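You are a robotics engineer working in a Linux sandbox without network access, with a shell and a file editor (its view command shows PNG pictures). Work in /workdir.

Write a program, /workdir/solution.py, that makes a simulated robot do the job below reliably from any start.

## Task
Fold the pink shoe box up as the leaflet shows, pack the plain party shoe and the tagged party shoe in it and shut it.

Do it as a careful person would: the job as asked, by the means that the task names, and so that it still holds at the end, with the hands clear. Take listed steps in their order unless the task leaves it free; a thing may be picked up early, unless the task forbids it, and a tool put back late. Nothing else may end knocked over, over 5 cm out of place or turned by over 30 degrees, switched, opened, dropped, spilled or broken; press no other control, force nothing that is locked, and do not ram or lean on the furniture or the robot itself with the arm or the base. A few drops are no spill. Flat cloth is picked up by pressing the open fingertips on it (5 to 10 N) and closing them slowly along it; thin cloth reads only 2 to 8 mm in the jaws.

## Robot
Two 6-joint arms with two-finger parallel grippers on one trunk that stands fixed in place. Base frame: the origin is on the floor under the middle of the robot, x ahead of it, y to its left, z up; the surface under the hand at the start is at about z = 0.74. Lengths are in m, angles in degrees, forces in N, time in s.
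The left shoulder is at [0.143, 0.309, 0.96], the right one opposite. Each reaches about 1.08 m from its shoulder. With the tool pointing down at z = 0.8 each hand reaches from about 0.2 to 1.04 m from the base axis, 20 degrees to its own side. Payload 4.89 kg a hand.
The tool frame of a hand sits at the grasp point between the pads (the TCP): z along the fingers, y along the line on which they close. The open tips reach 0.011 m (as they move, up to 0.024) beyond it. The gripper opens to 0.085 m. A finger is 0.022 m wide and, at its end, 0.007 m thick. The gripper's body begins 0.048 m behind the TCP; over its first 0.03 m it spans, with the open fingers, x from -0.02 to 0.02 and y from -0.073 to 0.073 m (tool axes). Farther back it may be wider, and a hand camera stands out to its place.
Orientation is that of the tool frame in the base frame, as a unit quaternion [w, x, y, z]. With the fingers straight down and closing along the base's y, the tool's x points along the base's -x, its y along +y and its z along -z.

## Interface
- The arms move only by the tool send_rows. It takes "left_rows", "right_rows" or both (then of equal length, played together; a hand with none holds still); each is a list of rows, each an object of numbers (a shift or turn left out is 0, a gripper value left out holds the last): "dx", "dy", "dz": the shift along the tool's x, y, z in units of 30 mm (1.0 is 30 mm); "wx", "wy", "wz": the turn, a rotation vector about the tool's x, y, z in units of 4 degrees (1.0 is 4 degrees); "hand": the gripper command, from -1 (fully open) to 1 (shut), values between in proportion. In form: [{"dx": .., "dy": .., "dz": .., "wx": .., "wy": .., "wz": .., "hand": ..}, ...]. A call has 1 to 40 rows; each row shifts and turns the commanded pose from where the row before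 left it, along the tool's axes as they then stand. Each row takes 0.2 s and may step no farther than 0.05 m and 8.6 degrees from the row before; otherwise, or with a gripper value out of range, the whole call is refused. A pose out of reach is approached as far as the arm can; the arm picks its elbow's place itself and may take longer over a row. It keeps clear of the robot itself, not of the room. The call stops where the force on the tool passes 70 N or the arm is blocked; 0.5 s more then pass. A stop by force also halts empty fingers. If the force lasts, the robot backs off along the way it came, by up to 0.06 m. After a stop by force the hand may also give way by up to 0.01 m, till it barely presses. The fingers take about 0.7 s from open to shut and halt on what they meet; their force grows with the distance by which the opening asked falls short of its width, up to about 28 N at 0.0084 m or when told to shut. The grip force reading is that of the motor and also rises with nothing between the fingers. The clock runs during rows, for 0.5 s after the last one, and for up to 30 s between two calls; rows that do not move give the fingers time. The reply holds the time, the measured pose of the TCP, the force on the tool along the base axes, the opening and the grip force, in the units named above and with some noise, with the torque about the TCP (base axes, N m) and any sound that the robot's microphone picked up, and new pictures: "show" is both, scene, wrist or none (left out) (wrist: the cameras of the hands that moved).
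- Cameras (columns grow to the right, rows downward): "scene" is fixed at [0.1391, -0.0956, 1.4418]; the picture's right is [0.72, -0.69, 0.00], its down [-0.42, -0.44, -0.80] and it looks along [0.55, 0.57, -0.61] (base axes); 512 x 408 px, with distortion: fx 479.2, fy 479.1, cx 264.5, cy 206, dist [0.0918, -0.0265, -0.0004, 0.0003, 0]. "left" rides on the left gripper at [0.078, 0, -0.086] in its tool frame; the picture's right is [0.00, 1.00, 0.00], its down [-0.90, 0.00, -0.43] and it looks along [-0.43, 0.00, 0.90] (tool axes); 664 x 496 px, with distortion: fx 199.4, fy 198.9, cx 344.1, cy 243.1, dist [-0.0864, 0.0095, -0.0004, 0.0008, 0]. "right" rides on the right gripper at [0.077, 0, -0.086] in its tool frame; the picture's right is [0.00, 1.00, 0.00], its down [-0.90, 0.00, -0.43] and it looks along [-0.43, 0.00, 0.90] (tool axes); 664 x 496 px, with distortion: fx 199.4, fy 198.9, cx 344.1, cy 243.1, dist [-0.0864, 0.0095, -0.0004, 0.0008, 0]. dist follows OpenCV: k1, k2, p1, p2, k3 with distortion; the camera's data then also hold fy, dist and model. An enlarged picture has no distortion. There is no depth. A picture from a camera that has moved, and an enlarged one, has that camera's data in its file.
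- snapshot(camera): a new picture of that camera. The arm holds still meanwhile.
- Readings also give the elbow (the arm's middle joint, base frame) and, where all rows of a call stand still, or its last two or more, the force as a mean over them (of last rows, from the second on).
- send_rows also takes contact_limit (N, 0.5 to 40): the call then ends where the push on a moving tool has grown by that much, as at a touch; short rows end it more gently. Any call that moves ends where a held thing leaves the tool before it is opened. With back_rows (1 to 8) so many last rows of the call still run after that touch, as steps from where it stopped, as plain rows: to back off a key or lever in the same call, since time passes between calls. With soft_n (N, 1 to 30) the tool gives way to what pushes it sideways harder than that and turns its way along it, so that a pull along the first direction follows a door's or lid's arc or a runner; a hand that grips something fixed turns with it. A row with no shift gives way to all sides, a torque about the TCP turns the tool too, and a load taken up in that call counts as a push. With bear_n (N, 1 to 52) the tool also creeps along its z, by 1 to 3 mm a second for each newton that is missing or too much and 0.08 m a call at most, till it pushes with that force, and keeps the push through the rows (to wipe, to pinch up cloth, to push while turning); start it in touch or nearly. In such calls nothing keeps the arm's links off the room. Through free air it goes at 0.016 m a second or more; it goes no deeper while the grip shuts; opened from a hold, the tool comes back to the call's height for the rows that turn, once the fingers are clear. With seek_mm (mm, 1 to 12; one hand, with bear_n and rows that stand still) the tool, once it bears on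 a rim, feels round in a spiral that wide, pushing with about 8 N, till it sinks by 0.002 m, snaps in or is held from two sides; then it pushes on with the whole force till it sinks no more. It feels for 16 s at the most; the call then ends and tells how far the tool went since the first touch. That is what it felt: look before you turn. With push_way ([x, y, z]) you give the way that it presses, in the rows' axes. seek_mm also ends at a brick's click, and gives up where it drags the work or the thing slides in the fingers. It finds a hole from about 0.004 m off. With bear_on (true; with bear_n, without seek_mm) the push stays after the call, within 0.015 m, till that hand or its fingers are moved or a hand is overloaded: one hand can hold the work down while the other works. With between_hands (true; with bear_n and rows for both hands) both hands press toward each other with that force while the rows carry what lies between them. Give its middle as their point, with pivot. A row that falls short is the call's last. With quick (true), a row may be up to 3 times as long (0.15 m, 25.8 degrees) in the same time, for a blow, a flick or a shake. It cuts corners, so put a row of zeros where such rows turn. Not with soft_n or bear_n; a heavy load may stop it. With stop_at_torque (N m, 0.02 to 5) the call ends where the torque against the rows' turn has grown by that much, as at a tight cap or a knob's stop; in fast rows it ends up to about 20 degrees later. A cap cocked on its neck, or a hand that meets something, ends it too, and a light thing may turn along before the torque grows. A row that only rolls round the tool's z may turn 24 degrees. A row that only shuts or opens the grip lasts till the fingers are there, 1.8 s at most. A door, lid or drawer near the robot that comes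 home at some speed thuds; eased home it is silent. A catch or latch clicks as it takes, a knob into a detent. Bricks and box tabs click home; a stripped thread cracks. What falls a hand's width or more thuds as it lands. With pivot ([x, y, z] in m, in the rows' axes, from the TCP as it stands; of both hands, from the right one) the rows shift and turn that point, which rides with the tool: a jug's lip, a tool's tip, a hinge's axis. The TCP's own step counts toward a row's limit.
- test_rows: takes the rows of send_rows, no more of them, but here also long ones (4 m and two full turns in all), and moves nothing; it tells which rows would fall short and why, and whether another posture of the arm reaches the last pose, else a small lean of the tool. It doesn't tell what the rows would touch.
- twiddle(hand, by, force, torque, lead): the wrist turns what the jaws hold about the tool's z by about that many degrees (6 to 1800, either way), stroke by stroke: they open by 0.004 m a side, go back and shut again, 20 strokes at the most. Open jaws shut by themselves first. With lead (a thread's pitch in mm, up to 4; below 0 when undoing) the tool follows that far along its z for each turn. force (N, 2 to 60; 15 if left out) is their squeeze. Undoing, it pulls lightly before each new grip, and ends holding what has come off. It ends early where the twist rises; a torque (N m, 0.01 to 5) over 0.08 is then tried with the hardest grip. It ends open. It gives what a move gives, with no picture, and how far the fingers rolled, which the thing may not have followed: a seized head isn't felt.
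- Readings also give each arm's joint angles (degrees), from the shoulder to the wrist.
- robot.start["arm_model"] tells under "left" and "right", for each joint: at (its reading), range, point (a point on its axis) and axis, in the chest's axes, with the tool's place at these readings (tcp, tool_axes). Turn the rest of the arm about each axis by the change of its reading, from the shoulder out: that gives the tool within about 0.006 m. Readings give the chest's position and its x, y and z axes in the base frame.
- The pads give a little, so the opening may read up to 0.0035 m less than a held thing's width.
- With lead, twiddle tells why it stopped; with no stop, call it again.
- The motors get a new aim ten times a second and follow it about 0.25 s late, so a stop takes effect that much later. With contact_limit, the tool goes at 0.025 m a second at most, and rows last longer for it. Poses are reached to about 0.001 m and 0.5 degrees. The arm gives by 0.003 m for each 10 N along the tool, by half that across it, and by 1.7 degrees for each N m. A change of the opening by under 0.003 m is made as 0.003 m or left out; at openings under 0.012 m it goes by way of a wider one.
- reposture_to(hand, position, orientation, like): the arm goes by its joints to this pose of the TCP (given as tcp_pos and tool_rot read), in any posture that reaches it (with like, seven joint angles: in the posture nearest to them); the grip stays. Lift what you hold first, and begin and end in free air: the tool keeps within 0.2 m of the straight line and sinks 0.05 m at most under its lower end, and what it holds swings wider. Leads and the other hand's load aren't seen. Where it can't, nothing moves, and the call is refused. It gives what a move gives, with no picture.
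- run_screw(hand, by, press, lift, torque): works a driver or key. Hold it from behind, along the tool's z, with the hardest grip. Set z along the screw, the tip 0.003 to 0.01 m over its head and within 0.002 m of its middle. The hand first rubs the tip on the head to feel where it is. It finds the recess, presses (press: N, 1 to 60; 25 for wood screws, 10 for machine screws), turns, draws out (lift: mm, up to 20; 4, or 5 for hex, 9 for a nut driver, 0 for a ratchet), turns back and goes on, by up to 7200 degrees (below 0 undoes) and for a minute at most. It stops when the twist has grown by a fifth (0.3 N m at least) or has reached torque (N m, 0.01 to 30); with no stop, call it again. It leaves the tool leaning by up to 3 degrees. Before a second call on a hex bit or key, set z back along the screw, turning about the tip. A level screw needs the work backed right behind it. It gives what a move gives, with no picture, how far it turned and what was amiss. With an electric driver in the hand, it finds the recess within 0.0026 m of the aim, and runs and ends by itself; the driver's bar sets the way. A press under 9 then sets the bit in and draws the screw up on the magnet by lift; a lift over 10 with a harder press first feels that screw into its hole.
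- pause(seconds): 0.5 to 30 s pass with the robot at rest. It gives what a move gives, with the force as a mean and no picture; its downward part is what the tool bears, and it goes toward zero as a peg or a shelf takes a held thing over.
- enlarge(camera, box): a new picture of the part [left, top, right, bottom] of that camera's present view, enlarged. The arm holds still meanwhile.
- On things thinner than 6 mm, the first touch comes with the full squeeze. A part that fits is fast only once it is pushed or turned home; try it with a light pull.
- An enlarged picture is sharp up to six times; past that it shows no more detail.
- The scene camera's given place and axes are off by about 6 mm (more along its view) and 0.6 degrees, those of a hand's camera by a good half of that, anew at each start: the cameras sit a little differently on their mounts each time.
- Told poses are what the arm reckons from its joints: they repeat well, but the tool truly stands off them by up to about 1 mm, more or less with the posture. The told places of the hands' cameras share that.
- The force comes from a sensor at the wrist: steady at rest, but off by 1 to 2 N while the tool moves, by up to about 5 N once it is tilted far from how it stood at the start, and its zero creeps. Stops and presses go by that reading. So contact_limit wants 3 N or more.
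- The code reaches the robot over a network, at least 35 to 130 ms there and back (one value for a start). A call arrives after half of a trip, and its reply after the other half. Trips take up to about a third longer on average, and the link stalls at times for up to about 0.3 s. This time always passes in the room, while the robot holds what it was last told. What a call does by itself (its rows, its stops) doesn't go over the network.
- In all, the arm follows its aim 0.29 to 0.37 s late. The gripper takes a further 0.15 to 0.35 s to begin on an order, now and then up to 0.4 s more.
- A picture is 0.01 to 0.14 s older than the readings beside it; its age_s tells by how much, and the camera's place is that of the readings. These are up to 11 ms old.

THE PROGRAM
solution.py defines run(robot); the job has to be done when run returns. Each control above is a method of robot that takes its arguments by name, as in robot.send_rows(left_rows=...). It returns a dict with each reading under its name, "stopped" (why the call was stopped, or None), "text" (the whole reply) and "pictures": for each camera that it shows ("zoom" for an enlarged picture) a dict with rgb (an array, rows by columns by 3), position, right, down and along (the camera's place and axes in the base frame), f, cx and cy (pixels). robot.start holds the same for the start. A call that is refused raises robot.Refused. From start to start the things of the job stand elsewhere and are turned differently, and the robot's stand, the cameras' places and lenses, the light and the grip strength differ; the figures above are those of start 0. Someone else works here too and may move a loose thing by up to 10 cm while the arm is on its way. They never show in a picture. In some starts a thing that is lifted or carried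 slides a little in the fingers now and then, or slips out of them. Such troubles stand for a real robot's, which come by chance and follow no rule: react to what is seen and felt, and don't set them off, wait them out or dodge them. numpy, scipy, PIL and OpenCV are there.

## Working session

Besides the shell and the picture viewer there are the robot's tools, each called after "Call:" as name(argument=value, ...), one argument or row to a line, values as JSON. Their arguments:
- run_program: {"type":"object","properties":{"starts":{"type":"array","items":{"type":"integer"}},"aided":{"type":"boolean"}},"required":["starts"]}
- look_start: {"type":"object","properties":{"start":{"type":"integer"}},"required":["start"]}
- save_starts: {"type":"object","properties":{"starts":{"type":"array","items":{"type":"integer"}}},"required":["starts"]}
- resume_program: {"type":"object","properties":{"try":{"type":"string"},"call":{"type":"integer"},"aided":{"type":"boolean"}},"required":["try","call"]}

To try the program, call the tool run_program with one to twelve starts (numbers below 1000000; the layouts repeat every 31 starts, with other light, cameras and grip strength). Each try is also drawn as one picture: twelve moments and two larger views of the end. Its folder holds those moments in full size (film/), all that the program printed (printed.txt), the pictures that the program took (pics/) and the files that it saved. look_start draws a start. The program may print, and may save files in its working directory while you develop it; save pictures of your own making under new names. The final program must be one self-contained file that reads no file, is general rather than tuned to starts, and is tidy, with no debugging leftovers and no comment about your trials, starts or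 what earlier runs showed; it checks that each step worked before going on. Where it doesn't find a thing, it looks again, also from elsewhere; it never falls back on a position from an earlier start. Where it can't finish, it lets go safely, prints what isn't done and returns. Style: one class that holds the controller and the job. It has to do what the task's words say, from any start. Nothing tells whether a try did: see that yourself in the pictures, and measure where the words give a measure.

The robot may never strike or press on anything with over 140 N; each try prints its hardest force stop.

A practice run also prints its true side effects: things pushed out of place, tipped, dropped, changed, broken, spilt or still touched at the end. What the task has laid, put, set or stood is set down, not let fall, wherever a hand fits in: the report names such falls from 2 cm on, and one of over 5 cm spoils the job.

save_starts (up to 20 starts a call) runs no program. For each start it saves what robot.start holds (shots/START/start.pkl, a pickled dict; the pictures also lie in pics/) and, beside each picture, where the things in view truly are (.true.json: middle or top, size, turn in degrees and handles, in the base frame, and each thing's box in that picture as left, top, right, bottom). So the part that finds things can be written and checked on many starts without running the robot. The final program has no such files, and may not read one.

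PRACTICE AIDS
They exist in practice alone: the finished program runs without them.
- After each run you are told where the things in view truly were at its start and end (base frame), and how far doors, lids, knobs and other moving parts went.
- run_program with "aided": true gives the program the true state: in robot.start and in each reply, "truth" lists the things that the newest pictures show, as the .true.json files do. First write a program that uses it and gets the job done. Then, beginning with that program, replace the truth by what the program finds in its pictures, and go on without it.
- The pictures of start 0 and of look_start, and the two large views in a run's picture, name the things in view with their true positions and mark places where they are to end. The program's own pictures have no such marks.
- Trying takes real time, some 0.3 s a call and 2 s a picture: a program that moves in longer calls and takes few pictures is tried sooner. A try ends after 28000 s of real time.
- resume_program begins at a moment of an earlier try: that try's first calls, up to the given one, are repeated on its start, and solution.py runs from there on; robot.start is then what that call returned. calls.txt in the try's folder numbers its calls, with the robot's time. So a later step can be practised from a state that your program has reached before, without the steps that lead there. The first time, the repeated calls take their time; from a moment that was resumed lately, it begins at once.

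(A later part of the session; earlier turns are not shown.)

```bash
cd /workdir; cat dev/core.py dev/vision.py
```

```text
"""Folds the shoe box from its flat blank, packs both shoes and shuts it.

Lengths are in mm, angles in degrees. The box frame has u from the front wall toward the lid, v to the left and z up
from the table; a side is 1 for left and -1 for right.
"""
import re

import cv2
import numpy as np
from scipy.spatial.transform import Rotation

HAND = {1: 'left', -1: 'right'}
HANDS = tuple(HAND.values())
U, V, Z = np.eye(3)
TABLE = 740.0
PLACE = ('x', 'y', 'angle')


def vec(*x):
    return np.array(x, float)


def unit(v):
    return np.asarray(v, float) / np.linalg.norm(v)


def sin(a):
    return np.sin(np.radians(a))


def cos(a):
    return np.cos(np.radians(a))


def wrap(a):
    return (a + 180) % 360 - 180


def turn(axis, degrees):
    return cv2.Rodrigues(unit(axis) * np.radians(degrees))[0]


def tool(lean_u=0.0, lean_v=0.0, camera=180.0):
    """Axes of a tool that points down, its back end leaning toward +u and +v, its camera toward an azimuth."""
    axes = turn(Z, camera) @ np.diag([1, -1, -1])
    lean = np.hypot(lean_u, lean_v)
    return turn(vec(-lean_v, lean_u, 0), lean) @ axes if lean else axes


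def swing(first, last, count):
    """Orientations from one to another on which the camera never faces ahead, where the wrist has its stop."""
    ends = []
    for axes in (first, last):
        across = np.cross(-Z, axes[:, 2])
        lean = across * np.arctan2(np.linalg.norm(across), -axes[2, 2]) / max(np.linalg.norm(across), 1e-9)
        x = Rotation.from_rotvec(-lean).apply(axes[:, 0])
        ends.append([*lean, np.arctan2(x[1], x[0]) % (2 * np.pi)])
    way = np.linspace(*ends, count + 1)
    return Rotation.from_rotvec(way[:, :3]) * Rotation.from_rotvec(way[:, 3:] * Z) * Rotation.from_rotvec(np.pi * U)


def finger_reach(gap):
    """How far the fingertips reach beyond the TCP at an opening."""
    return np.sqrt(57.5 ** 2 - (gap / 2 - 5.7) ** 2) - 33.3


#CLASS
class Core:
    def __init__(self, robot):
        self.robot = robot
        self.now = robot.start
        self.aim, self.clicks = {}, 0
        self.gap = {h: min(85.0, self.width(h)) for h in HANDS}
        for h in HANDS:
            self.resync(h)
        self.state = dict.fromkeys(PLACE + tuple(PANELS), 0.0)
        self.loose, self.busy = set(), set()
        self.table, self.shoes = {}, {}

    # Moving the hands

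    @property
    def origin(self):
        return vec(self.state['x'], self.state['y'], TABLE)

    @property
    def axes(self):
        return turn(Z, self.state['angle'])

    def measured(self, h):
        w, x, y, z = self.now[h + '_tool_rot']
        return 1000 * np.array(self.now[h + '_tcp_pos']), Rotation.from_quat([x, y, z, w]).as_matrix()

    def resync(self, h):
        self.aim[h] = self.measured(h)

    def width(self, h):
        return 1000 * self.now[h + '_gripper_width']

    def tip(self, h):
        p, axes = self.measured(h)
        return self.axes.T @ (p + axes[:, 2] * finger_reach(self.width(h)) - self.origin)

    def force(self, h):
        return self.axes.T @ np.array(self.now[h + '_force'])

    def pose(self, tip, axes, gap=0.0):
        """The TCP pose that puts the point between the fingertips at a place in the box frame."""
        axes = self.axes @ axes
        return self.origin + self.axes @ np.asarray(tip, float) - axes[:, 2] * finger_reach(gap), axes, gap

    def rows(self, paths, step, spin):
        """The rows for each hand, and for each row the number of the pose that it heads for."""
        at = {h: self.aim[h] + (self.gap[h],) for h in paths}
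        rows, heads = {h: [] for h in paths}, []
        for i, goal in enumerate(dict(zip(paths, poses)) for poses in zip(*paths.values())):
            count = max(1, *(int(np.ceil(np.linalg.norm(goal[h][0] - at[h][0]) / step - 1e-6)) for h in paths))
            while True:
                turns = {h: swing(at[h][1], goal[h][1], count) for h in paths}
                largest = max(np.degrees((r[:-1].inv() * r[1:]).magnitude().max()) for r in turns.values())
                if largest <= spin:
                    break
                count = int(np.ceil(count * largest / spin))
            for h, r in turns.items():
                shifts = r[:-1].inv().apply((goal[h][0] - at[h][0]) / count / 30)
                twists = (r[:-1].inv() * r[1:]).as_rotvec(degrees=True) / 4
                hands = np.clip(1 - 2 * np.linspace(at[h][2], goal[h][2], count + 1)[1:] / 85, -1, 1)
                rows[h] += [dict(zip(('dx', 'dy', 'dz', 'wx', 'wy', 'wz', 'hand'), values))
                            for values in np.column_stack([shifts, twists, hands]).tolist()]
            at = goal
            heads += [i] * count
        return rows, heads

    def move(self, paths, step=30.0, spin=8.0, wait=0, retries=4, **options):
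        """Play a pose or a list of poses for each hand; False where the robot stopped early.

        Card that slides between the fingers makes the robot stop as if a load had slipped out, and the move goes on.
        """
        paths = {h: p if isinstance(p, list) else [p] for h, p in paths.items()}
        count = max(map(len, paths.values()))
        paths = {h: p + p[-1:] * (count - len(p)) for h, p in paths.items()}
        rows, heads = self.rows(paths, step, spin)
        for h, p in paths.items():
            rows[h] += [{}] * wait
            self.aim[h], self.gap[h] = p[-1][:2], p[-1][2]
        for i in range(0, len(heads) + wait, 40):
            self.now = self.robot.send_rows(**{h + '_rows': r[i:i + 40] for h, r in rows.items()}, **options)
            self.clicks += self.now['text'].count('click')
            stop = self.now['stopped'] or ''
            if stop or 'out of reach' in self.now['text']:
                row = re.search(r'row (\d+)', stop)
                head = heads[min(i + int(row.group(1)) - 1, len(heads) - 1)] if row else 0
                for h, p in paths.items():
                    self.resync(h)
                    self.gap[h] = p[head][2]
                if retries and 'left the tool' in stop:
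                    return self.move({h: p[head:] for h, p in paths.items()}, step, spin, wait, retries - 1, **options)
                return False
        return True

    def grip(self, h, gap, wait=2):
        self.move({h: self.aim[h] + (gap,)}, wait=wait)

    def shift(self, h, by, **options):
        """Shift a hand that may be pressing on something, and take its aim anew in free air."""
        self.move({h: (self.aim[h][0] + self.axes @ by, self.aim[h][1], self.gap[h])}, **options)
        self.resync(h)
        self.busy.discard(h)

    def dwell(self, seconds):
        self.now = self.robot.pause(seconds=seconds)

    def bear(self, h, newtons, seconds, stay=False):
        """Push straight down with a force."""
        for _ in range(4):
            self.now = self.robot.send_rows(**{h + '_rows': [{}] * round(5 * seconds)}, bear_n=newtons, bear_on=stay,
                                            push_way=(self.aim[h][1].T @ -Z).tolist())
            self.clicks += self.now['text'].count('click')
            self.resync(h)
            if 'left the tool' not in (self.now['stopped'] or ''):
                break

    def press(self, h, tip, axes, newtons):
        """Set the fingertips on a flat part of the card and leave them pressing there."""
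        self.move({h: self.pose(tip + 30 * Z, axes)}, step=25, wait=1)
        self.resync(h)
        self.move({h: self.pose(tip + 8 * Z, axes)}, step=25)
        self.bear(h, newtons, 1.6, stay=True)
        self.busy.add(h)

    def park(self, *sides):
        """Take hands up to where their cameras overlook the box."""
        self.move({HAND[s]: self.pose((-10 - 25 * s, 170 * s, 275), tool(-18 - 4 * s)) for s in sides}, wait=2)
        for s in sides:
            self.resync(HAND[s])
            self.busy.discard(HAND[s])
#TOP
def mirrored(half):
    return half + [(u, -v) for u, v in half[::-1]]


def dotted(outline, spacing):
    """Points along a polygon, its corners among them, and the way out of it at each."""
    corners = np.array([(u, v, 0.0) for u, v in outline])
    points, outs, winding = [], [], np.cross(corners, np.roll(corners, -1, 0)).sum(0)
    for a, b in zip(corners, np.roll(corners, -1, 0)):
        count = max(1, round(np.linalg.norm(b - a) / spacing))
        points += [*np.linspace(a, b, count, endpoint=False)]
        outs += [unit(np.cross(b - a, winding))] * count
    return np.array(points), np.array(outs)


def blank():
    """For each panel of the flat blank: its parent, a point of its crease, the way out from there, its outline."""
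    panels = {
        'base': (None, (0, 0), U, mirrored([(-69, 108.3), (69, 108.3)])),
        'front': ('base', (-69, 0), -U, mirrored([(-123, 5), (-132, 11), (-132, 105), (-69, 105)])),
        'back': ('base', (69, 0), U, mirrored([(69, 105), (132, 105)])),
        'lid': ('back', (132, 0), U, mirrored([(132, 97), (266.7, 97)])),
        'tuck': ('lid', (266.7, 0), U, mirrored([(266.7, 92), (304, 92), (317.5, 85.5), (323, 72)]))}
    ear = [(71, 105), (71, 165), (75, 169), (113.5, 169), (126.5, 145), (130, 105)]
    wing = [(134.5, 97), (139, 111), (149.5, 124.5), (166, 137.5), (190, 150), (240, 150), (259.5, 97)]
    inner = [(66.3, 178.2), (63.2, 238), (50, 238), (48, 240.8), (24, 240.8), (22, 238)]
    for side, h in HAND.items():
        for name, parent, crease, outline in (
                ('front ear', 'front', 105, [(-u, v) for u, v in ear]),
                ('back ear', 'back', 105, ear),
                ('wing', 'lid', 97, wing),
                ('outer', 'base', 108.3, [(-70.5, 108.3), (-70.5, 171.5), (70.5, 171.5), (70.5, 108.3)]),
                ('top', h + ' outer', 171.5, [(-67, 171.5), (-67, 178.2), (67, 178.2), (67, 171.5)]),
                ('inner', h + ' top', 178.2, inner + [(-u, v) for u, v in inner[::-1]])):
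            panels[f'{h} {name}'] = parent, (0, side * crease), side * V, [(u, side * v) for u, v in outline]
    return panels


def shoe():
    """Points of a shoe that stands on the origin with its toe along x: on its stuffing, on its upper and round it."""
    edge, outs = dotted(mirrored([(-82, 11), (-67, 21), (-13, 21), (10, 26), (42, 29), (70, 21), (85, 9)]), 9)
    height = np.interp(edge[:, :1], (-83, -50, 20, 83), (36, 31, 28, 10)) * Z
    toe = [(x, y, 45 - 0.42 * x) for x in (48, 57, 66, 75) for y in (-12, -4, 4, 12)]
    return {'stuffing': np.array([(x, y, 33) for x in (-70, -61, -52, -43, -34, -27, 15, 22) for y in (-10, -3, 3, 10)]),
            'upper': np.vstack([toe, [(31, y, 30) for y in (-12, -7, 7, 12)], (edge - 3 * outs + 0.7 * height)[::2]]),
            'ring': np.vstack([edge + 4 * outs, edge + 3 * outs + height])}


def sample(image, at):
    at = np.float32(at)
    return cv2.remap(image, at[..., 0], at[..., 1], cv2.INTER_LINEAR)


def climb(score, state, steps, rounds=3):
    """The nearest best of a score, sought along each key with ever shorter steps."""
    best = score(state)
    for scale in 0.5 ** np.arange(rounds):
        for _ in range(15):
            before = best
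            for key, step in steps.items():
                for way in (step, -step):
                    trial = {**state, key: state[key] + way * scale}
                    value = score(trial)
                    if value > best:
                        best, state = value, trial
                        break
            if best == before:
                break
    return state


PANELS, SHOE = blank(), shoe()
EDGES = {name: dotted(panel[3], 5) for name, panel in PANELS.items()}
STARTS = np.cumsum([len(points) for points, _ in EDGES.values()])[:-1]


#CLASS
class Vision(Core):
    # Seeing

    def view(self, h, picture):
        """A hand camera's picture with the maps that tell card, table, shoe and gripper apart."""
        view = {key: np.array(value) for key, value in picture.items() if key != 'model'}
        sharp = np.float32(picture['rgb'])
        soft = cv2.GaussianBlur(sharp, (0, 0), 1) + 6
        red, green, blue = np.log(soft).transpose(2, 0, 1)
        light, tint, warmth = soft.mean(2), red + blue - 2 * green, red - blue
        warmth -= np.median(warmth[-50:, 300:390])
        pink, glare = (tint > 0.19) & (light > 55), soft.max(2) > 257
        table = (tint < 0.12) & (warmth > 0.22) & (light > 35)
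        clear, spread = np.pad(np.ones_like(light)[3:-3, 3:-3], 3), 1.6 * self.width(h)
        slot = 10 + 130 * (spread > 50)
        finger = vec((20 + spread, 10), (60 + spread, 55), (260 + spread, 170), (250 + spread, 270), (0, 270), (0, slot),
                     (0.3 * spread, slot), (0.4 * spread, 10))
        for side in HAND:
            cv2.fillPoly(clear, [np.int32(finger * (side, 1) + (view['cx'], view['cy']))], 0)
        ground = cv2.GaussianBlur(np.float32(np.dstack([pink | table | glare, (pink | table) & ~glare])), (0, 0), 1)
        evidence = np.select([pink, table, glare | (light < 55)], [1, -1, 0], -0.3)
        return dict(view, hand=h, tint=tint, light=light, magenta=sharp @ np.float32([1, -2, 1]), clear=clear,
                    fair=clear * ~glare, evidence=np.float32(evidence * clear), maps=np.dstack([np.log(light), ground]))

    def snap(self, h):
        self.now = self.robot.snapshot(camera=h)
        return self.view(h, self.now['pictures'][h])

    def see(self, state, view, points):
        """Where points of the base frame lie in a picture, whose camera sits on its mount as the state has it."""
        mount = vec(*(state.get((view['hand'], i), 0) for i in range(6)))
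        axes = np.column_stack([view['right'], view['down'], view['along']])
        local = ((points - 1000 * view['position']) @ axes - mount[:3]) @ cv2.Rodrigues(np.radians(mount[3:]))[0]
        x, y = np.moveaxis(np.clip(local[..., :2] / np.maximum(local[..., 2:], 1), -4, 4), -1, 0)
        k1, k2, p1, p2, k3 = view['dist']
        r2 = x * x + y * y
        g = 1 + r2 * (k1 + r2 * (k2 + r2 * k3))
        x, y = x * g + 2 * p1 * x * y + p2 * (r2 + 2 * x * x), y * g + p1 * (r2 + 2 * y * y) + 2 * p2 * x * y
        return np.stack([view['f'] * x + view['cx'], view['fy'] * y + view['cy']], -1)

    def shape(self, state):
        """The points along the edges of all panels, with the panel's normal and the way out at each."""
        frames = {None: (turn(Z, state['angle']), vec(state['x'], state['y'], TABLE + 1.3))}
        parts = []
        for name, (parent, crease, out, _) in PANELS.items():
            axes, origin = frames[parent]
            folded = axes @ turn(vec(out[1], -out[0], 0), state[name])
            frames[name] = axes, origin = folded, origin + (axes - folded)[:, :2] @ crease
            points, outs = EDGES[name]
            parts.append([points @ axes.T + origin, np.tile(axes[:, 2], (len(points), 1)), outs @ axes.T])
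        return np.concatenate(parts, 1)

    def faces(self, state, view, points, normals):
        """The pixels of the points, taken on that face of the card which looks toward the camera."""
        side = np.sign(((1000 * view['position'] - points) * normals).sum(1, keepdims=True))
        return self.see(state, view, points + 1.3 * side * normals)

    def silhouette(self, view, pixels):
        mask = np.zeros(view['light'].shape, np.uint8)
        for outline in np.split(np.int32(np.round(8 * pixels)), STARTS):
            cv2.fillPoly(mask, [outline], 1, shift=3)
        return mask

    def overlap(self, state, views):
        points, normals, _ = self.shape(state)
        masks = [self.silhouette(view, self.faces(state, view, points, normals)) for view in views]
        return sum(cv2.mean(view['evidence'], mask)[0] * cv2.countNonZero(mask) for view, mask in zip(views, masks))

    def match(self, state, view, reach):
        """The outline points where the card is seen to end, the pixels and normals there, and how many should be seen."""
        points, normals, outs = self.shape(state)
        pixels, ahead, beyond = (self.faces(state, view, points + step, normals) for step in (0, np.cross(normals, outs), outs))
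        across = (ahead - pixels)[:, ::-1] * (1, -1)
        across *= np.sign(((beyond - pixels) * across).sum(1, keepdims=True)) / (np.linalg.norm(across, axis=1, keepdims=True) + 1e-9)
        near = pixels[:, None] + vec(-2.5, 2.5, 4)[:, None] * across[:, None]
        due = (sample(self.silhouette(view, pixels), near) == (1, 0, 0)).all(1) & (sample(view['fair'], near)[:, 0] > 0.9)
        offsets = np.arange(-reach - 3, reach + 3.1, 0.5)
        magenta, tint, light = (sample(view[key], pixels[:, None] + offsets[:, None] * across[:, None])
                                for key in ('magenta', 'tint', 'light'))
        fall = (magenta[:, 4:-8] + magenta[:, 5:-7] - magenta[:, 7:-5] - magenta[:, 8:-4]) / (light[:, :-12] + 1)
        fall *= (tint[:, :-12] > 0.14) & (tint[:, 12:] < 0.55 * tint[:, :-12]) & (light[:, :-12] > 45) & (light[:, 12:] > 0)
        offsets = offsets[6:-6]
        peak = offsets[np.argmax(fall * (1 - 0.4 * np.abs(offsets) / reach), 1)]
        weights = np.maximum(fall - 0.5 * fall.max(1, keepdims=True), 0) * (np.abs(offsets - peak[:, None]) < 2)
        found = np.flatnonzero(due & (fall.max(1) > 0.15) & (weights.sum(1) > 0) & (np.abs(peak) < reach))
        offset = weights[found] @ offsets / weights[found].sum(1)
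        return found, pixels[found] + offset[:, None] * across[found], across[found], due.sum()

    def refine(self, state, views, spread):
        """Fit the outline to the edges seen; spread tells how far each free key may be off.

        Returns the state, and for each picture how many outline points lie on an edge and how many should.
        """
        spread = {**spread, **{(view['hand'], 'blur'): 0.5 for view in views}}
        sigma, first = vec(*spread.values()), vec(*(state.get(key, 0) for key in spread))
        x = first.copy()
        for reach in (9, 6, 4, 3, 3):
            matches = [self.match(state, view, reach) for view in views]

            def misfit(x):
                trial = {**state, **dict(zip(spread, x))}
                points, normals, _ = self.shape(trial)
                return [((self.faces(trial, view, points[found], normals[found]) - pixels) * across).sum(1)
                        + trial[view['hand'], 'blur'] for view, (found, pixels, across, _) in zip(views, matches)]
            errors = np.concatenate(misfit(x))
            slopes = np.column_stack([(np.concatenate(misfit(x + step)) - errors) * 20 for step in 0.05 * np.eye(len(x))])
            change = np.zeros(len(x))
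            for _ in range(5):
                weighted = slopes.T / (2 + 2 * ((errors + slopes @ change) / (0.25 * reach)) ** 2)
                change = -np.linalg.solve(weighted @ slopes + np.diag(sigma ** -2), weighted @ errors + (x - first) / sigma ** 2)
            x += change
            state = {**state, **dict(zip(spread, x))}
        return state, np.array([((np.abs(errors) < 1.2).sum(), due) for errors, (*_, due) in zip(misfit(x), matches)])

    def locate(self, views, scans=(), wide=False):
        """The box's state that fits the pictures, with the named panels tried at all angles, or None."""
        def score(state):
            return self.overlap(state, views)
        steps = {} if self.busy else dict(x=16, y=16, angle=6)
        offsets = [(u, v, a) for u in (-70, 0, 70) for v in (-70, 0, 70) for a in (-25, 0, 25)] if wide else [(0, 0, 0)]
        state = max((climb(score, {**self.state, **{key: self.state[key] + d for key, d in zip(PLACE, offset)}}, steps, 2)
                     for offset in offsets), key=score)
        for _ in range(2):
            for name in scans:
                angles = sorted(range(-48, 133, 4), key=lambda a: abs(a - state[name]))
                state = max(({**state, name: a} for a in angles if a >= 0 or 'ear' in name), key=score)
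            state = climb(score, state, {**steps, **dict.fromkeys(self.loose & {'back', 'lid'}, 6)}, 3)
        state, counts = self.refine(state, views, {**dict.fromkeys(steps, 10), **dict.fromkeys(sorted(self.loose), 5)})
        seen, due = counts.sum(0)
        self.note(views, scans, state, counts)
        return state if seen > max(50, 0.45 * due) else None

    def look(self, *scans):
        """Find the box anew; where that fails, look from other places."""
        for nudge in (vec(-40, 0, 40), vec(80, 0, 0), vec(-40, 0, -40), None):
            views = [self.snap(h) for h in HANDS]
            state = self.locate(views, scans) or (not self.busy and self.locate(views, scans, wide=True))
            if state:
                self.state = state
                return views
            if nudge is None:
                raise RuntimeError('the box cannot be made out')
            for h in set(HANDS) - self.busy:
                self.shift(h, nudge, wait=2)

    def shoe_score(self, views, places, stride=1):
        """How well an upright shoe fits the pictures at each place (x, y, z of its sole, heading)."""
        c, s = cos(places[:, 3:]), sin(places[:, 3:])
        total = count = 0
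        for view in views:
            means, weight = [], 1
            for points in SHOE.values():
                x, y, z = points[::stride].T
                at = self.see(self.state, view, np.stack([c * x - s * y, s * x + c * y, z + 0 * c], -1) + places[:, None, :3])
                seen = sample(view['clear'], at)[..., None] + 1e-4
                means.append((sample(view['maps'], at) * seen).sum(1).T / seen.sum((1, 2)))
                weight = np.minimum(weight, np.clip(2.5 * seen.mean((1, 2)) - 1, 0, 1))
            stuffing, upper, ring = means
            fit = np.clip(stuffing[0] - upper[0], -1, 1.1) + 1.4 * ring[1] - 1.2 * upper[1] - stuffing[2]
            total, count = total + weight * fit, count + weight
        return total / np.maximum(count, 0.7)

    def find_shoe(self, views, spots, least, headings=range(0, 360, 20)):
        """The place of the best fit of a shoe, searched from the spots that its sole may stand on, or None."""
        places = np.array([[*spot, heading] for spot in spots for heading in headings], float)
        scores = np.concatenate([self.shoe_score(views, part, 3) for part in np.array_split(places, len(places) // 5000 + 1)])
        steps = np.array([[x, y, 0, a] for x in (-1, 0, 1) for y in (-1, 0, 1) for a in (-0.8, 0, 0.8)])
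        places = places[np.argsort(scores)[-12:]]
        for size in (8, 8, 4, 4, 4, 2, 2, 1, 1):
            trials = places[:, None] + size * steps
            scores = self.shoe_score(views, trials.reshape(-1, 4)).reshape(len(places), -1)
            places = trials[range(len(places)), scores.argmax(1)]
        best = scores.max(1).argmax()
        self.note_shoe(views, scores.max(), places[best])
        return places[best] if scores.max() > least else None

    def survey(self, views):
        """Find the edges of the table, as distances from the blank along the table's own axes."""
        way = np.arange(-700, 700, 5.0)
        grid = np.dstack([*np.meshgrid(way, way), np.zeros((len(way),) * 2)])
        votes = sum(sample(view['fair'] * (view['maps'][..., 2] - 0.5), self.see(self.state, view, grid + self.origin))
                    for view in views)

        def score(edges):
            u, v, _ = np.moveaxis(grid @ turn(Z, edges['angle']), -1, 0)
            depth = np.minimum(np.minimum(u - edges['front'], edges['back'] - u), np.minimum(v - edges['right'], edges['left'] - v))
            return (np.clip(depth / 5 + 0.5, 0, 1) * votes).sum()
        edges = dict(angle=self.state['angle'], front=-120, back=300, left=300, right=-300)
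        for _ in range(2):
            edges = climb(score, edges, {**dict.fromkeys(edges, 32), 'angle': 6}, 4)
        self.table = dict(edges, origin=self.origin, axes=turn(Z, edges['angle']))

    def table_spots(self, side):
        """Spots all over the table on a side of the box."""
        table = self.table
        spots = np.array([(u, v, 0) for u in np.arange(table['front'], 380, 16) for v in np.arange(table['right'], table['left'], 16)])
        spots = spots @ table['axes'].T + table['origin']
        return spots[side * (spots - self.origin) @ self.axes[:, 1] > 0]

    def find_blank(self, views):
        """The blank's rough place, tried from all over the reach of the arms."""
        def score(state):
            return self.overlap(state, views)
        trials = sorted(({**self.state, 'x': x, 'y': y, 'angle': a} for x in range(400, 900, 80)
                         for y in range(-480, 561, 80) for a in range(-90, 91, 30)), key=score)
        return max((climb(score, trial, dict(x=32, y=32, angle=12), 4) for trial in trials[-6:]), key=score)

    def calibrate(self):
        """Find the blank, and from it how the hand cameras truly sit on their mounts; then the table and the shoes."""
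        mounts = {(h, i): sigma for h in HANDS for i, sigma in enumerate((2, 2, 5, 0.3, 0.3, 0.3))}
        views = [self.view(h, self.now['pictures'][h]) for h in HANDS]
        for _ in range(3):
            self.state = self.find_blank(views)
            self.park(1, -1)
            views = [self.snap(h) for h in HANDS]
            self.state = self.find_blank(views)
            for side, h in HAND.items():
                for azimuth in (100, 180, 260):
                    axes = tool(camera=azimuth - self.state['angle'])
                    self.move({h: self.pose(vec(50, 60 * side, 180) - 60 * axes[:, 0], axes)}, wait=2)
                    views.append(self.snap(h))
                self.park(side)
            state, counts = self.refine(self.state, views, {**dict.fromkeys(PLACE, 20), **mounts})
            self.note(views, (), state, counts)
            if (counts[:, 0] > 0.6 * counts[:, 1]).all():
                self.state = state
                self.survey(views)
                for side in HAND:
                    self.shoes[side] = self.find_shoe(views, self.table_spots(side), 0.9)
                return
            views = [self.snap(h) for h in HANDS]
        raise RuntimeError('the flat blank cannot be made out')
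```

```bash
cd /workdir; cat dev/steps.py
```

```text
#CLASS
class Steps(Vision):
    # Handling the card

    def approach(self, hover):
        """Take hands to their hover poses; begin anew where the box has been moved meanwhile."""
        for _ in range(3):
            paths = hover()
            self.move(paths, wait=2)
            state = self.locate([self.snap(h) for h in HANDS])
            if state and max(abs(state[key] - self.state[key]) for key in PLACE) < 4:
                return
            self.park(*(side for side, h in HAND.items() if h in paths))
            self.look()
        self.move(hover())

    def achieve(self, step, done, failure):
        """Do a step, and again while its check fails."""
        for _ in range(3):
            step()
            if done():
                return
        raise RuntimeError(failure)

    def expect(self, angles):
        self.state.update(angles)
        self.loose.update(angles)

    def stands(self, name, least):
        self.look(name)
        return self.state[name] >= least

    def against(self, point, normal, axes):
        """The pose in which the shut fingertips touch the card at a point of its middle plane, from the normal's side."""
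        stand = 1.3 + 11 * abs(normal @ axes[:, 0]) + 5.5 * abs(normal @ axes[:, 1])
        return self.pose(point + stand * normal, axes)

    def push_arc(self, hinge, out, up, radius, angles, axes):
        """Poses that push a flap, which lies along out and folds toward up, through the angles."""
        return [self.against(hinge + radius * (cos(a) * out + sin(a) * up), sin(a) * out - cos(a) * up, axes)
                for a in angles]

    def hook_arc(self, hinge, out, length, depth, angles, axes):
        """Poses that fold a flap up with a finger that leans outward and reaches so far under its free edge."""
        slope = np.degrees(np.arctan2(-axes[2, 2], -axes[:, 2] @ out)) + 7
        poses = []
        for a in angles:
            b = max(a, slope)
            edge = hinge + length * (cos(a) * out + sin(a) * Z)
            under = min(depth, (edge[2] - 8) / sin(b))
            poses.append(self.against(edge - under * (cos(b) * out + sin(b) * Z), sin(b) * out - cos(b) * Z, axes))
        return poses

    def lift_edge(self, h, hinge, out, length, axes, newtons, angle):
        """Lift the free edge of a flat flap by the friction of an upright finger that is pushed against it."""
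        def at(r, z):
            return self.pose(hinge + (r + 11) * out + z * Z, axes)
        for newtons in (newtons, newtons + 3, newtons + 5):
            self.move({h: [at(length + 9, 40), at(length + 9, 7)]}, step=25, wait=2)
            rest = self.force(h)
            self.move({h: at(length + 9, -4)}, step=2, contact_limit=3)
            low, reach = self.tip(h)[2] - 0.5, length - newtons / 5
            for _ in range(4):
                self.move({h: at(reach, low)}, step=2, wait=2)
                push = (self.force(h) - rest) @ out
                if push > newtons - 1.5:
                    break
                reach -= min(4, (newtons - push) / 3)
            centre = (self.tip(h) - hinge) @ out - 11 - length
            rise = np.r_[1:4, 4:10:1.5, 10:angle + 1:2.5]
            self.move({h: [at(centre + (reach - centre) * cos(a), low + (reach - centre) * sin(a)) for a in rise]})
            self.dwell(3)
            held = np.linalg.norm(self.force(h) - rest) > 2.5
            print('lifted', push, self.force(h) - rest, 'centre', centre, 'low', low); self.ang('lifted')
            self.move({h: at(length + 14, 0.9 * length * sin(angle))}, step=10)
            self.resync(h)
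            if held:
                return
        raise RuntimeError('a flap cannot be lifted off the table')

    def pinch_front(self, depth=31):
        """Pinch the front wall with the left hand; returns the tip's place and the tool's axes."""
        tilt = turn(V, np.clip(self.state['front'], 75, 90) - 90)
        tip, axes = vec(-69, 35, 1.3) + (63 - depth) * tilt @ Z, tilt @ tool(0, 0, 90)
        for _ in range(3):
            self.approach(lambda: {'left': self.pose(tip - 90 * axes[:, 2], axes, 35)})
            self.move({'left': self.pose(tip, axes, 35)}, step=20)
            self.move({'left': self.pose(tip, axes)}, wait=3)
            if 1 < self.width('left') < 6:
                return tip, axes
            self.let_go(tip, axes)
            self.park(1)
            self.look()
        raise RuntimeError('the front wall cannot be gripped')

    def let_go(self, tip, axes):
        self.move({'left': self.pose(tip, axes, 26)}, wait=3)
        self.move({'left': self.pose(tip - 70 * axes[:, 2], axes, 26)})

    def arrange(self, goal, zones, wall=400, back=60, depth=31):
        """Slide the box toward a place that suits the arms, with the zones (u, u, v, v) free of shoes."""
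        table, zones = self.table, np.reshape(zones, (-1, 2, 2))
        shoes = np.reshape([place[:3] + k * turn(Z, place[3]) @ U for place in self.shoes.values() if place is not None
                            for k in (-62, -20, 20, 58)], (-1, 3))

        def score(state):
            origin = vec(state['x'], state['y'], TABLE)
            local = ((shoes - origin) @ turn(Z, state['angle']))[:, None, :2]
            beyond = np.maximum(zones[..., 0] - local, local - zones[..., 1])
            room = np.linalg.norm(np.maximum(beyond, 0), axis=-1) + np.minimum(beyond.max(-1), 0)
            u, v, _ = (origin - table['origin']) @ table['axes']
            limits = vec(table['front'] + 120 - u, u - back, v + wall - table['left'], table['right'] + 220 - v)
            away = (vec(*(state[key] for key in PLACE)) - goal) / (35, 35, 6)
            return -(away @ away + (np.maximum(38 - room, 0).max(0, initial=0) ** 2).sum() / 50 + (np.maximum(limits, 0) ** 2).sum() / 10)
        for _ in range(2):
            best = climb(score, self.state, dict(x=24, y=24, angle=6), 4)
            print('arrange', goal, vec(*(self.state[k] for k in PLACE)), round(score(self.state), 1), '->', vec(*(best[k] for k in PLACE)), round(score(best), 1))
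            if score(best) - score(self.state) < 1.5:
                return
            tip, axes = self.pinch_front(depth)
            path = []
            for place in np.linspace([self.state[key] for key in PLACE], [best[key] for key in PLACE], 9):
                self.state.update(zip(PLACE, place))
                path.append(self.pose(tip + Z, axes))
            self.move({'left': path}, step=12, wait=2)
            self.let_go(tip, axes)
            self.park(1, -1)
            self.look()

    # Folding the tray

    def raise_front(self):
        holder, lifter, hook, hinge = tool(0, -30), tool(0.5), tool(-35, 0, 270), vec(-69, 30, 1.3)
        self.approach(lambda: {'left': self.pose((-152, 0, 90), lifter), 'right': self.pose((50, -60, 90), holder)})
        self.press('right', vec(50, -40, 2.6), holder, 40)
        if self.state['front'] < 15:
            self.lift_edge('left', vec(-69, -25, 0), -U, 63, lifter, 18, 50)
        self.move({'left': [self.pose((-155, 30, 30), hook), self.pose((-145, 30, 8), hook)]})
        self.move({'left': self.hook_arc(hinge, -U, 63, 15, range(10, 131, 10), hook)}, step=7)
        self.move({'left': self.push_arc(hinge, -U, Z, 50, (140, 150, 160), hook)}, step=5)
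        self.dwell(12); self.say('front bent')
        self.move({'left': self.push_arc(hinge, -U, Z, 50, (140, 120, 100, 80, 70), hook) + [self.pose((-105, 30, 100), hook)]}, step=12)
        self.shift('right', vec(0, -40, 100))
        self.park(1, -1)
        self.expect({'front': 82, 'left front ear': -10, 'right front ear': -10})

    def raise_back(self):
        """Bring the right hand under the lid, and with it bend the back wall over until it stands by itself."""
        under, hinge = tool(0, -60, 120), vec(69, -64, 1.3)
        if self.state['back'] < 35:
            tip, axes = self.pinch_front()
            self.move({'right': [self.pose((120, -130, 190), tool(0, -35, 150)), self.pose((285, -140, 150), under)]})
            pivot, tilts = vec(-67, 238, 0), [turn(U, -18 * k) @ turn(V, -5 * k) for k in np.linspace(0, 1, 5)]
            roll = [self.pose(pivot + tilt @ (tip - pivot), tilt @ axes) for tilt in tilts]
            self.move({'left': roll}, step=8, wait=1)
            self.move({'right': [self.pose((285, -135, 85), under), self.pose((285, -64, 48), under)]}, step=20)
            self.move({'left': roll[::-1]}, step=8)
            self.let_go(tip, axes)
            self.move({'left': self.pose((-15, -20, 100), tool(-20))})
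            self.press('left', vec(-15, -20, 2.6), tool(-20), 35)
            self.move({'right': self.push_arc(hinge, U, Z, 218, range(20, 106, 5), under)}, step=20)
            self.dwell(4)
            self.move({'right': self.push_arc(hinge, U, Z, 218, range(100, 39, -10), under)}, step=25)
            self.shift('left', 110 * Z)
        else:
            self.move({'right': [self.pose((130, -260, 230), tool(0, -35, 150)), self.pose((250, -200, 170), under),
                                 *self.push_arc(hinge, U, Z, 218, [40], under)]})
        self.move({'left': self.pose((-10, 205, 100), tool(-25, 10, 135))})
        self.press('left', vec(-10, 205, 2.6), tool(-25, 10, 135), 35)
        sweep = []
        for a in range(50, 141, 10):
            k = np.interp(a, (90, 140), (0, 1))
            axes = tool(15 * k, 40 * k - 60, 120)
            sweep += self.push_arc(hinge + 34 * k * V, U, Z, 218, [a], axes)
        self.move({'right': sweep}, step=20)
        hinge = hinge + 34 * V
        self.move({'right': self.push_arc(hinge, U, Z, 52, [138], axes)}, step=8)
        self.move({'right': self.push_arc(hinge, U, Z, 52, (145, 152, 160, 168), axes)}, step=4)
        self.dwell(12); self.say('back bent'); self.ang('back bent')
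        back = [self.push_arc(hinge, U, Z, 52, [a], tool(np.interp(a, (85, 140), (45, 15)), -30, 120))[0] for a in range(150, 79, -10)]
        self.move({'right': back + [self.pose((130, -190, 70), tool(30, -30, 120)), self.pose((90, -250, 190), tool(0, -30, 150))]}, step=20)
        self.shift('left', 110 * Z)
        self.park(1, -1)
        self.expect({'back': 86, 'lid': 0, 'left back ear': -35, 'right back ear': -35})

    def hold_base(self, side):
        axes = tool(0, side * 15, 180 - 90 * side)
        self.approach(lambda: {HAND[side]: self.pose((-40, side * 90, 120), axes)})
        self.press(HAND[side], vec(-4, side * 40, 2.6), axes, 40)

    def leave_base(self, side):
        self.shift(HAND[side], 25 * Z)
        self.shift(HAND[side], vec(-35, side * 40, 95))
        self.park(side)

    def ear_path(self, side, end, angles):
        hinge, poses = vec(end * 69, side * 105, 24), []
        for a in angles:
            if end > 0:
                axes = tool(np.interp(a, (-30, 60), (4, -23)), side * np.interp(a, (40, 110), (27, 15)),
                            180 - side * np.interp(a, (40, 100), (90, 0)))
                radius = np.interp(a, (40, 90), (60, 46))
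            else:
                axes = tool(np.interp(a, (70, 130), (-12, 5)), side * 15)
                radius = np.interp(a, (0, 70), (54, 46))
            poses += self.push_arc(hinge, side * V, -end * U, radius, [a], axes)
        return poses

    def fold_ear(self, side, end, name):
        """Bend an ear so far in that it springs back to the line of the side wall."""
        h, out, up, ahead = HAND[side], side * self.axes @ V, 75 * Z, self.axes @ U
        path = self.ear_path(side, end, range(-40, 161, 10))
        p, axes, _ = path[0]
        self.move({h: [(p + 1.6 * up + 65 * out - 50 * (end + 1) * ahead, axes, 0), (p + 0.7 * up + 55 * out, axes, 0),
                       (p + 25 * out, axes, 0), path[0]]})
        self.move({h: path}, step=12)
        self.dwell(10); self.say('ear')
        back = self.ear_path(side, end, range(150, 89, -10))
        p, axes, _ = back[-1]
        self.move({h: back + [(p + 28 * out, axes, 0), (p + 45 * out + up - 20 * ahead, axes, 0)]}, step=15)
        self.park(side)
        self.expect({name: 88})

    def roll_path(self, side):
        """Poses in which one finger stands a side wall up and rolls it over while the other comes to lie behind it."""
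        out, poses = side * V, []

        def way(angle):
            return cos(angle) * out + sin(angle) * Z

        def add(point, facing, lean, slant, gap=0, behind=None):
            axes, across, normal = turn(U, -side * lean) @ tool(-slant), way(-lean), way(facing - 90)
            finger = point + slant * U + normal * (1.3 + 11 * abs(normal @ axes[:, 0]) + 2.5 * abs(normal @ across))
            if behind:
                gap = (109.6 + behind - finger @ out) / cos(lean) - 3.5
            poses.append(self.pose(finger + (3.5 + gap / 2) * across, axes, gap))
        for outer, top, inner, radius, *hand in (
                (0, 0, 40, 27, 35, 15), (6, 5, 48, 26, 35, 15), (18, 8, 52, 26, 35, 15), (32, 8, 54, 26, 33, 20),
                (46, 8, 54, 27, 30, 26, 10), (60, 8, 54, 28, 27, 32, 25), (75, 8, 54, 29, 24, 37, 40),
                (90, 10, 55, 31, 20, 37, 55), (90, 30, 55, 33, 20, 37, 50), (90, 48, 56, 35, 18, 37, 0, 12),
                (90, 65, 57, 37, 13, 37, 0, 9), (90, 78, 60, 39, 7, 37, 0, 6), (90, 86, 68, 40, 2, 37, 0, 4),
                (90, 88, 79, 40, 0, 37, 0, 2)):
            facing = outer + top + inner
            add(108.3 * out + 1.3 * Z + 63.2 * way(outer) + 6.7 * way(outer + top) + radius * way(facing), facing, *hand)
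        return poses

    def fold_side(self, side):
        """Stand a side wall up, roll it over the ears and press it down until its tabs click."""
        h, lifter, astride = HAND[side], tool(camera=270), tool(-37)
        self.move({h: self.pose((-4, side * 250, 110), lifter)})
        self.lift_edge(h, vec(-4, side * 177, 0), side * V, 61.2, lifter, 15, 68); self.ang('rest')
        path = self.roll_path(side)
        axes = self.axes.T @ path[0][1]
        self.move({h: [self.pose((15, side * 265, 50), axes), self.pose((15, side * 245, 14), axes), path[0]]}, step=15)
        self.move({h: path[1:8]}, step=10)
        self.move({h: path[8:]}, step=5); self.ang('rolled')
        self.move({h: self.pose((37, side * 105, 26), astride, 14)}, wait=2)
        self.leave_base(-side)
        self.grip(h, 9)
        self.clicks = 0
        for newtons in (42, 52):
            self.bear(h, newtons, 6); self.say(f'pressed {self.clicks}', [h]); self.ang()
            if self.clicks:
                break
        self.move({h: self.pose(self.tip(h) + 3 * Z, astride, 26)}, wait=3)
        self.move({h: self.pose((-20, side * 105, 110), astride, 26)})
        self.park(side)
        fixed = ['front', 'back'] + [f'{h} {part}' for part in ('front ear', 'back ear', 'outer', 'top', 'inner')]
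        self.state.update(dict.fromkeys(fixed, 90))
        self.loose -= set(fixed)

    def build_side(self, side):
        h = HAND[side]
        self.hold_base(-side)
        for end, name in ((1, h + ' back ear'), (-1, h + ' front ear')):
            self.achieve(lambda: self.fold_ear(side, end, name), lambda: self.stands(name, -70), f'the {name} does not stay in')
        self.fold_side(side)
        self.look(h + ' outer')
        if abs(self.state[h + ' outer'] - 90) > 12:
            raise RuntimeError(f'the {h} wall is not locked')
        self.state[h + ' outer'] = 90

    # Packing the shoes

    def local(self, place):
        """A shoe's spot and heading in the box frame."""
        return (place[:3] - self.origin) @ self.axes, wrap(place[3] - self.state['angle'])

    def holding(self, spot, heading, lean=0.0, gap=0.0, back=0.0):
        """The pose of a hand that holds by its waist a shoe with the middle of its sole at a spot."""
        axes = turn(Z, heading) @ tool(-lean)
        tip = np.asarray(spot, float) + turn(Z, heading) @ vec(-8, 0, 18) - back * axes[:, 2]
        return self.pose(tip, axes, 46)[:2] + (gap,)

    def lean_for(self, h, spot, heading):
        """The least lean toward the heel with which an arm reaches a shoe."""
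        shoulder = 1000 * (np.array(self.robot.start['arm_model'][h]['point'][0]) + self.robot.start['chest position'])
        for lean in range(0, 50, 5):
            p, axes, _ = self.holding(spot, heading, lean)
            if np.linalg.norm((p - 257 * axes[:, 2] - shoulder)[:2]) < 870:
                break
        return lean

    def seek_shoe(self, side):
        """Look over a side of the table for its shoe, from several places if need be."""
        h, views = HAND[side], []
        for u, v, lean in ((130, 270, 25), (-20, 260, 10), (200, 230, 10)):
            self.move({h: self.pose((u, side * v, 275), tool(-lean))}, wait=2)
            views.append(self.snap(h))
            place = self.find_shoe(views, self.table_spots(side), 1.2)
            if place is not None:
                return place
        raise RuntimeError('a shoe cannot be found')

    def grasp_shoe(self, side):
        """Grip the shoe of a side where it is seen from just above; returns the hand's lean, or None."""
        h, place = HAND[side], self.seek_shoe(side)
        for _ in range(3):
            spot, heading = self.local(place)
            lean = self.lean_for(h, spot, heading)
            self.move({h: self.holding(spot + 50 * Z, heading, lean, 80, 60)}, wait=2)
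            near = [place[:3] + vec(x, y, 0) for x in range(-120, 121, 15) for y in range(-120, 121, 15)]
            before, place = place, self.find_shoe([self.snap(h)], near, 1.3)
            if place is None:
                place = self.seek_shoe(side)
            elif np.abs(wrap(place - before)).max() < 15:
                break
        spot, heading = self.local(place)
        self.move({h: [self.holding(spot, heading, lean, 80, back) for back in (45, 0)]}, step=20)
        self.move({h: self.holding(spot, heading, lean)}, wait=4)
        self.shoe_axes = turn(Z, heading); self.say('fetched', [h])
        if 36 < self.width(h) < 54 and self.move({h: self.holding(spot + 12 * Z, heading, lean)}, retries=0):
            return lean

    def stow(self, side, lean, u, height):
        """Carry the shoe round the lid's wing, across the side wall and down into the box."""
        h, heading = HAND[side], -90 * side
        path = [((40, side * 255, 12), 0), ((-25, side * 235, 40), 0), ((-35, side * 200, 84), heading / 2),
                ((-30, side * 110, 84), heading), ((min(u, -12), 0, 84), heading)]
        if not self.move({h: [self.holding(*step, lean) for step in path]}, step=20, wait=2, retries=0):
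            return False
        spot = self.origin + self.axes @ path[-1][0]
        self.find_shoe([self.snap(h)], [spot], 0, [heading + self.state['angle']]); self.say('over', [h])
        self.move({h: self.holding((u, 0, 60), heading, lean)}, retries=0)
        self.move({h: self.holding((u, 0, 2.6 + height), heading, lean)}, step=8, wait=2, retries=0); self.say('down', [h])
        self.grip(h, 54, 3)
        self.move({h: [self.holding((u, 0, 45), heading, lean, 54), self.holding((min(u, -15), 0, 90), heading, lean, 54)]}, step=15)
        return True

    def packed_shoe(self, first, last):
        """The spot and heading of the shoe that stands in the box between two distances from its middle, or None."""
        spots = [self.origin + self.axes @ vec(u, v, 2.6) for u in range(first, last + 1, 8) for v in (-16, 0, 16)]
        place = self.find_shoe(self.look(), spots, 0.6, [self.state['angle'] + a for a in (-105, -90, -75, 75, 90, 105)])
        return None if place is None else self.local(place)

    def pack(self, side, u, height):
        for _ in range(4):
            lean = self.grasp_shoe(side)
            stowed = lean is not None and self.stow(side, lean, u, height)
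            if not stowed:
                self.grip(HAND[side], 70)
                self.shift(HAND[side], 100 * Z)
            self.park(side)
            if self.packed_shoe(u - 12, u + 12):
                del self.shoes[side]
                return
        raise RuntimeError('a shoe is not in the box')

    def push_back(self):
        """Push the first shoe to the back wall, to make room for the second."""
        self.move({'left': [self.pose((-42, 0, 110), tool(-3)), self.pose((-44, 0, 22), tool())]})
        self.move({'left': self.pose((7, 0, 20), tool(-10))}, step=5, wait=1)
        self.move({'left': [self.pose((-5, 0, 22), tool(-10)), self.pose((-30, 0, 110), tool(-10))]})
        self.park(1)

    # Shutting the lid

    def fold_tuck(self):
        """Pinch the tuck flap and twist it toward the box."""
        def at(angle, gap=0.0, reach=27, down=0.0, aside=0.0):
            tilt = turn(V, -angle)
            return self.pose(vec(72, aside, 198.8 - down) + reach * tilt @ Z, tilt @ tool(0, 0, 90), gap)
        self.approach(lambda: {'left': self.pose((-10, 170, 250), tool(-10, 5, 120), 60)})
        self.move({'left': [at(8, 60, aside=135), at(8, 60)]})
        self.move({'left': at(8)}, wait=3)
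        self.move({'left': [at(a, down=1.5) for a in range(10, 101, 10)]}, spin=5)
        self.dwell(4); self.say('tuck')
        self.move({'left': [at(a, down=0.5) for a in range(100, 54, -9)]}, spin=5)
        self.move({'left': at(55, 40)}, wait=3)
        self.move({'left': at(55, 40, 85)})
        self.park(1)
        self.expect({'tuck': 47})

    def wing_grip(self, side, wing, lid=0.0, gap=0.0, back=0.0):
        """The pose of a hand that pinches a wing of the lid."""
        twist, shut = turn(Z, side * wing), turn(V, -lid)
        axes = twist @ tool(0, side * 25, 180 - 90 * side)
        tip = vec(0, side * 97, 72) + twist @ (side * 38 * V) - back * axes[:, 2]
        return self.pose(vec(70.5, 0, 64.3) + shut @ tip - np.interp(lid, (0, 15), (0.5, 2)) * Z, shut @ axes, gap)

    def enter_wings(self):
        """Pinch both wings, twist them in and lower the lid by them until they are between the side walls."""
        def both(*poses):
            return {h: [self.wing_grip(side, *pose) for pose in poses] for side, h in HAND.items()}
        for _ in range(3):
            self.approach(lambda: {h: self.pose((0, side * 190, 220), tool(0, side * 15, 180 - 60 * side), 50)
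                                   for side, h in HAND.items()})
            self.move(both((0, 0, 50, 70), (0, 0, 50)), step=18)
            self.move(both((0,)), wait=3)
            if all(1 < self.width(h) < 6 for h in HANDS):
                self.move(both(*((a,) for a in range(0, 96, 19))), spin=5); self.say('wings'); self.ang()
                self.move(both(*((np.interp(a, (30, 45), (95, 90)), a) for a in range(0, 46, 5))), spin=3); self.say('lid'); self.ang()
                return
            self.move(both((0, 0, 50), (0, 0, 50, 90)))
            self.park(1, -1)
            self.look()
        raise RuntimeError('the wings cannot be gripped')

    def leave_wing(self, side):
        self.move({HAND[side]: self.wing_grip(side, 90, 45, 18)}, wait=3)
        self.move({HAND[side]: self.wing_grip(side, 90, 45, 18, 75)}, step=15)

    def claw(self, lid, tuck, gap, lift=0.0):
        """The pose of the left hand with one fingertip on the tuck flap and the other over the lid."""
        axes, along = tool(-31, 0, 90), vec(-sin(lid + tuck), 0, cos(lid + tuck))
        finger = vec(70.5 - 134.5 * sin(lid), 20, 64.3 + 134.5 * cos(lid) + lift) + 27 * along + 3.3 * np.cross(V, along)
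        return self.pose(finger + (gap / 2 + 2) * vec(cos(31), 0, sin(31)), axes, gap)

    def enter_tuck(self):
        """Take the lid over from the wings, back the box with the right hand and steer the flap behind the front wall."""
        stop = tool(8, -10, 330)
        self.leave_wing(1)
        self.move({'left': [self.pose((-150, 120, 190), tool(-50, 8, 150)), self.pose((-100, 50, 210), tool(-31, 0, 90), 50),
                            self.claw(45, 47, 50, 20)]})
        self.move({'left': self.claw(45, 47, 50)}, step=8, wait=1); self.say('touch')
        self.leave_wing(-1); self.ang('right free')
        self.move({'right': [self.pose((-110, -200, 140), tool(-45, -10, 200)), self.pose((20, -200, 150), tool(0, -8, 270)),
                             self.pose((115, -170, 110), stop), self.pose((105, -10, 60), stop), self.pose((97, -10, 38), stop)]})
        self.move({'right': self.pose((83, -10, 38), stop)}, step=5); self.say('stop'); self.ang()
        for part in (((48, 58, 50), (52, 70, 50), (55, 82, 50)), ((57, 92, 48), (59, 102, 42), (60, 110, 34)), ((65, 109, 33), (69, 106, 33), (73, 103, 33))):
            self.move({'left': [self.claw(*x) for x in part]}, step=5, wait=1); self.say('tuck'); self.ang()
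        self.move({'left': [self.claw(73, 90, 50, 5), self.claw(73, 90, 50, 80)]}, step=10)
        self.move({'right': [self.pose((105, -10, 50), stop), self.pose((105, -60, 190), tool(0, -10, 300))]})
        self.park(1, -1)
        self.expect({'lid': 72, 'tuck': 100, 'left wing': 88, 'right wing': 88})

    def press_lid(self):
        axes = tool(-10, 8, 120)
        self.approach(lambda: {'left': self.pose((-30, 0, 160), axes)})
        self.move({'left': self.push_arc(vec(70.5, 0, 64.3), Z, -U, 112, (62, 70, 76, 82, 86, 89, 91), axes)}, step=5, wait=2); self.say('shut'); self.ang()
        self.dwell(10)
        self.move({'left': self.pose((-42, 0, 130), axes)}, step=8)
        self.park(1)
        self.expect({'lid': 90, 'tuck': 90})

    # The job

    def walls(self):
        flaps, ears = (-70, 70, -241, 241), (-132, 135, -185, 185)
        self.achieve(self.raise_front, lambda: self.stands('front', 65), 'the front wall does not stand')
        self.arrange((630, 10, -45), [flaps, ears, (132, 323, -150, 150)], back=-12)
        self.achieve(self.raise_back, lambda: self.stands('back', 80), 'the back wall does not stand')

    def right_side(self):
        flaps, ears = (-70, 70, -241, 241), (-132, 135, -185, 185)
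        self.arrange((640, 0, -46), [flaps, ears, (-45, 40, -330, -230)])
        self.build_side(-1)

    def left_side(self):
        self.arrange((590, -20, -22), [(-70, 70, -112, 241), (-132, 135, 0, 185), (-45, 40, 230, 330)], wall=455)
        self.build_side(1)

    def shoes_in(self):
        self.arrange((620, 0, -42), [(-80, 230, -170, 170)])
        self.pack(1, -5, 0)
        self.achieve(self.push_back, lambda: (self.packed_shoe(0, 40) or [[0]])[0][0] > 24, 'the first shoe is not at the back')
        self.pack(-1, -29, 8)

    def shut(self):
        self.arrange((575, -10, -22), [], wall=430, depth=15)
        self.achieve(self.fold_tuck, lambda: self.stands('tuck', 30), 'the tuck flap is not folded')
        self.enter_wings()
        self.enter_tuck()
        self.look('lid', 'tuck')
        self.achieve(self.press_lid, lambda: self.stands('lid', 86), 'the lid does not stay shut')
```

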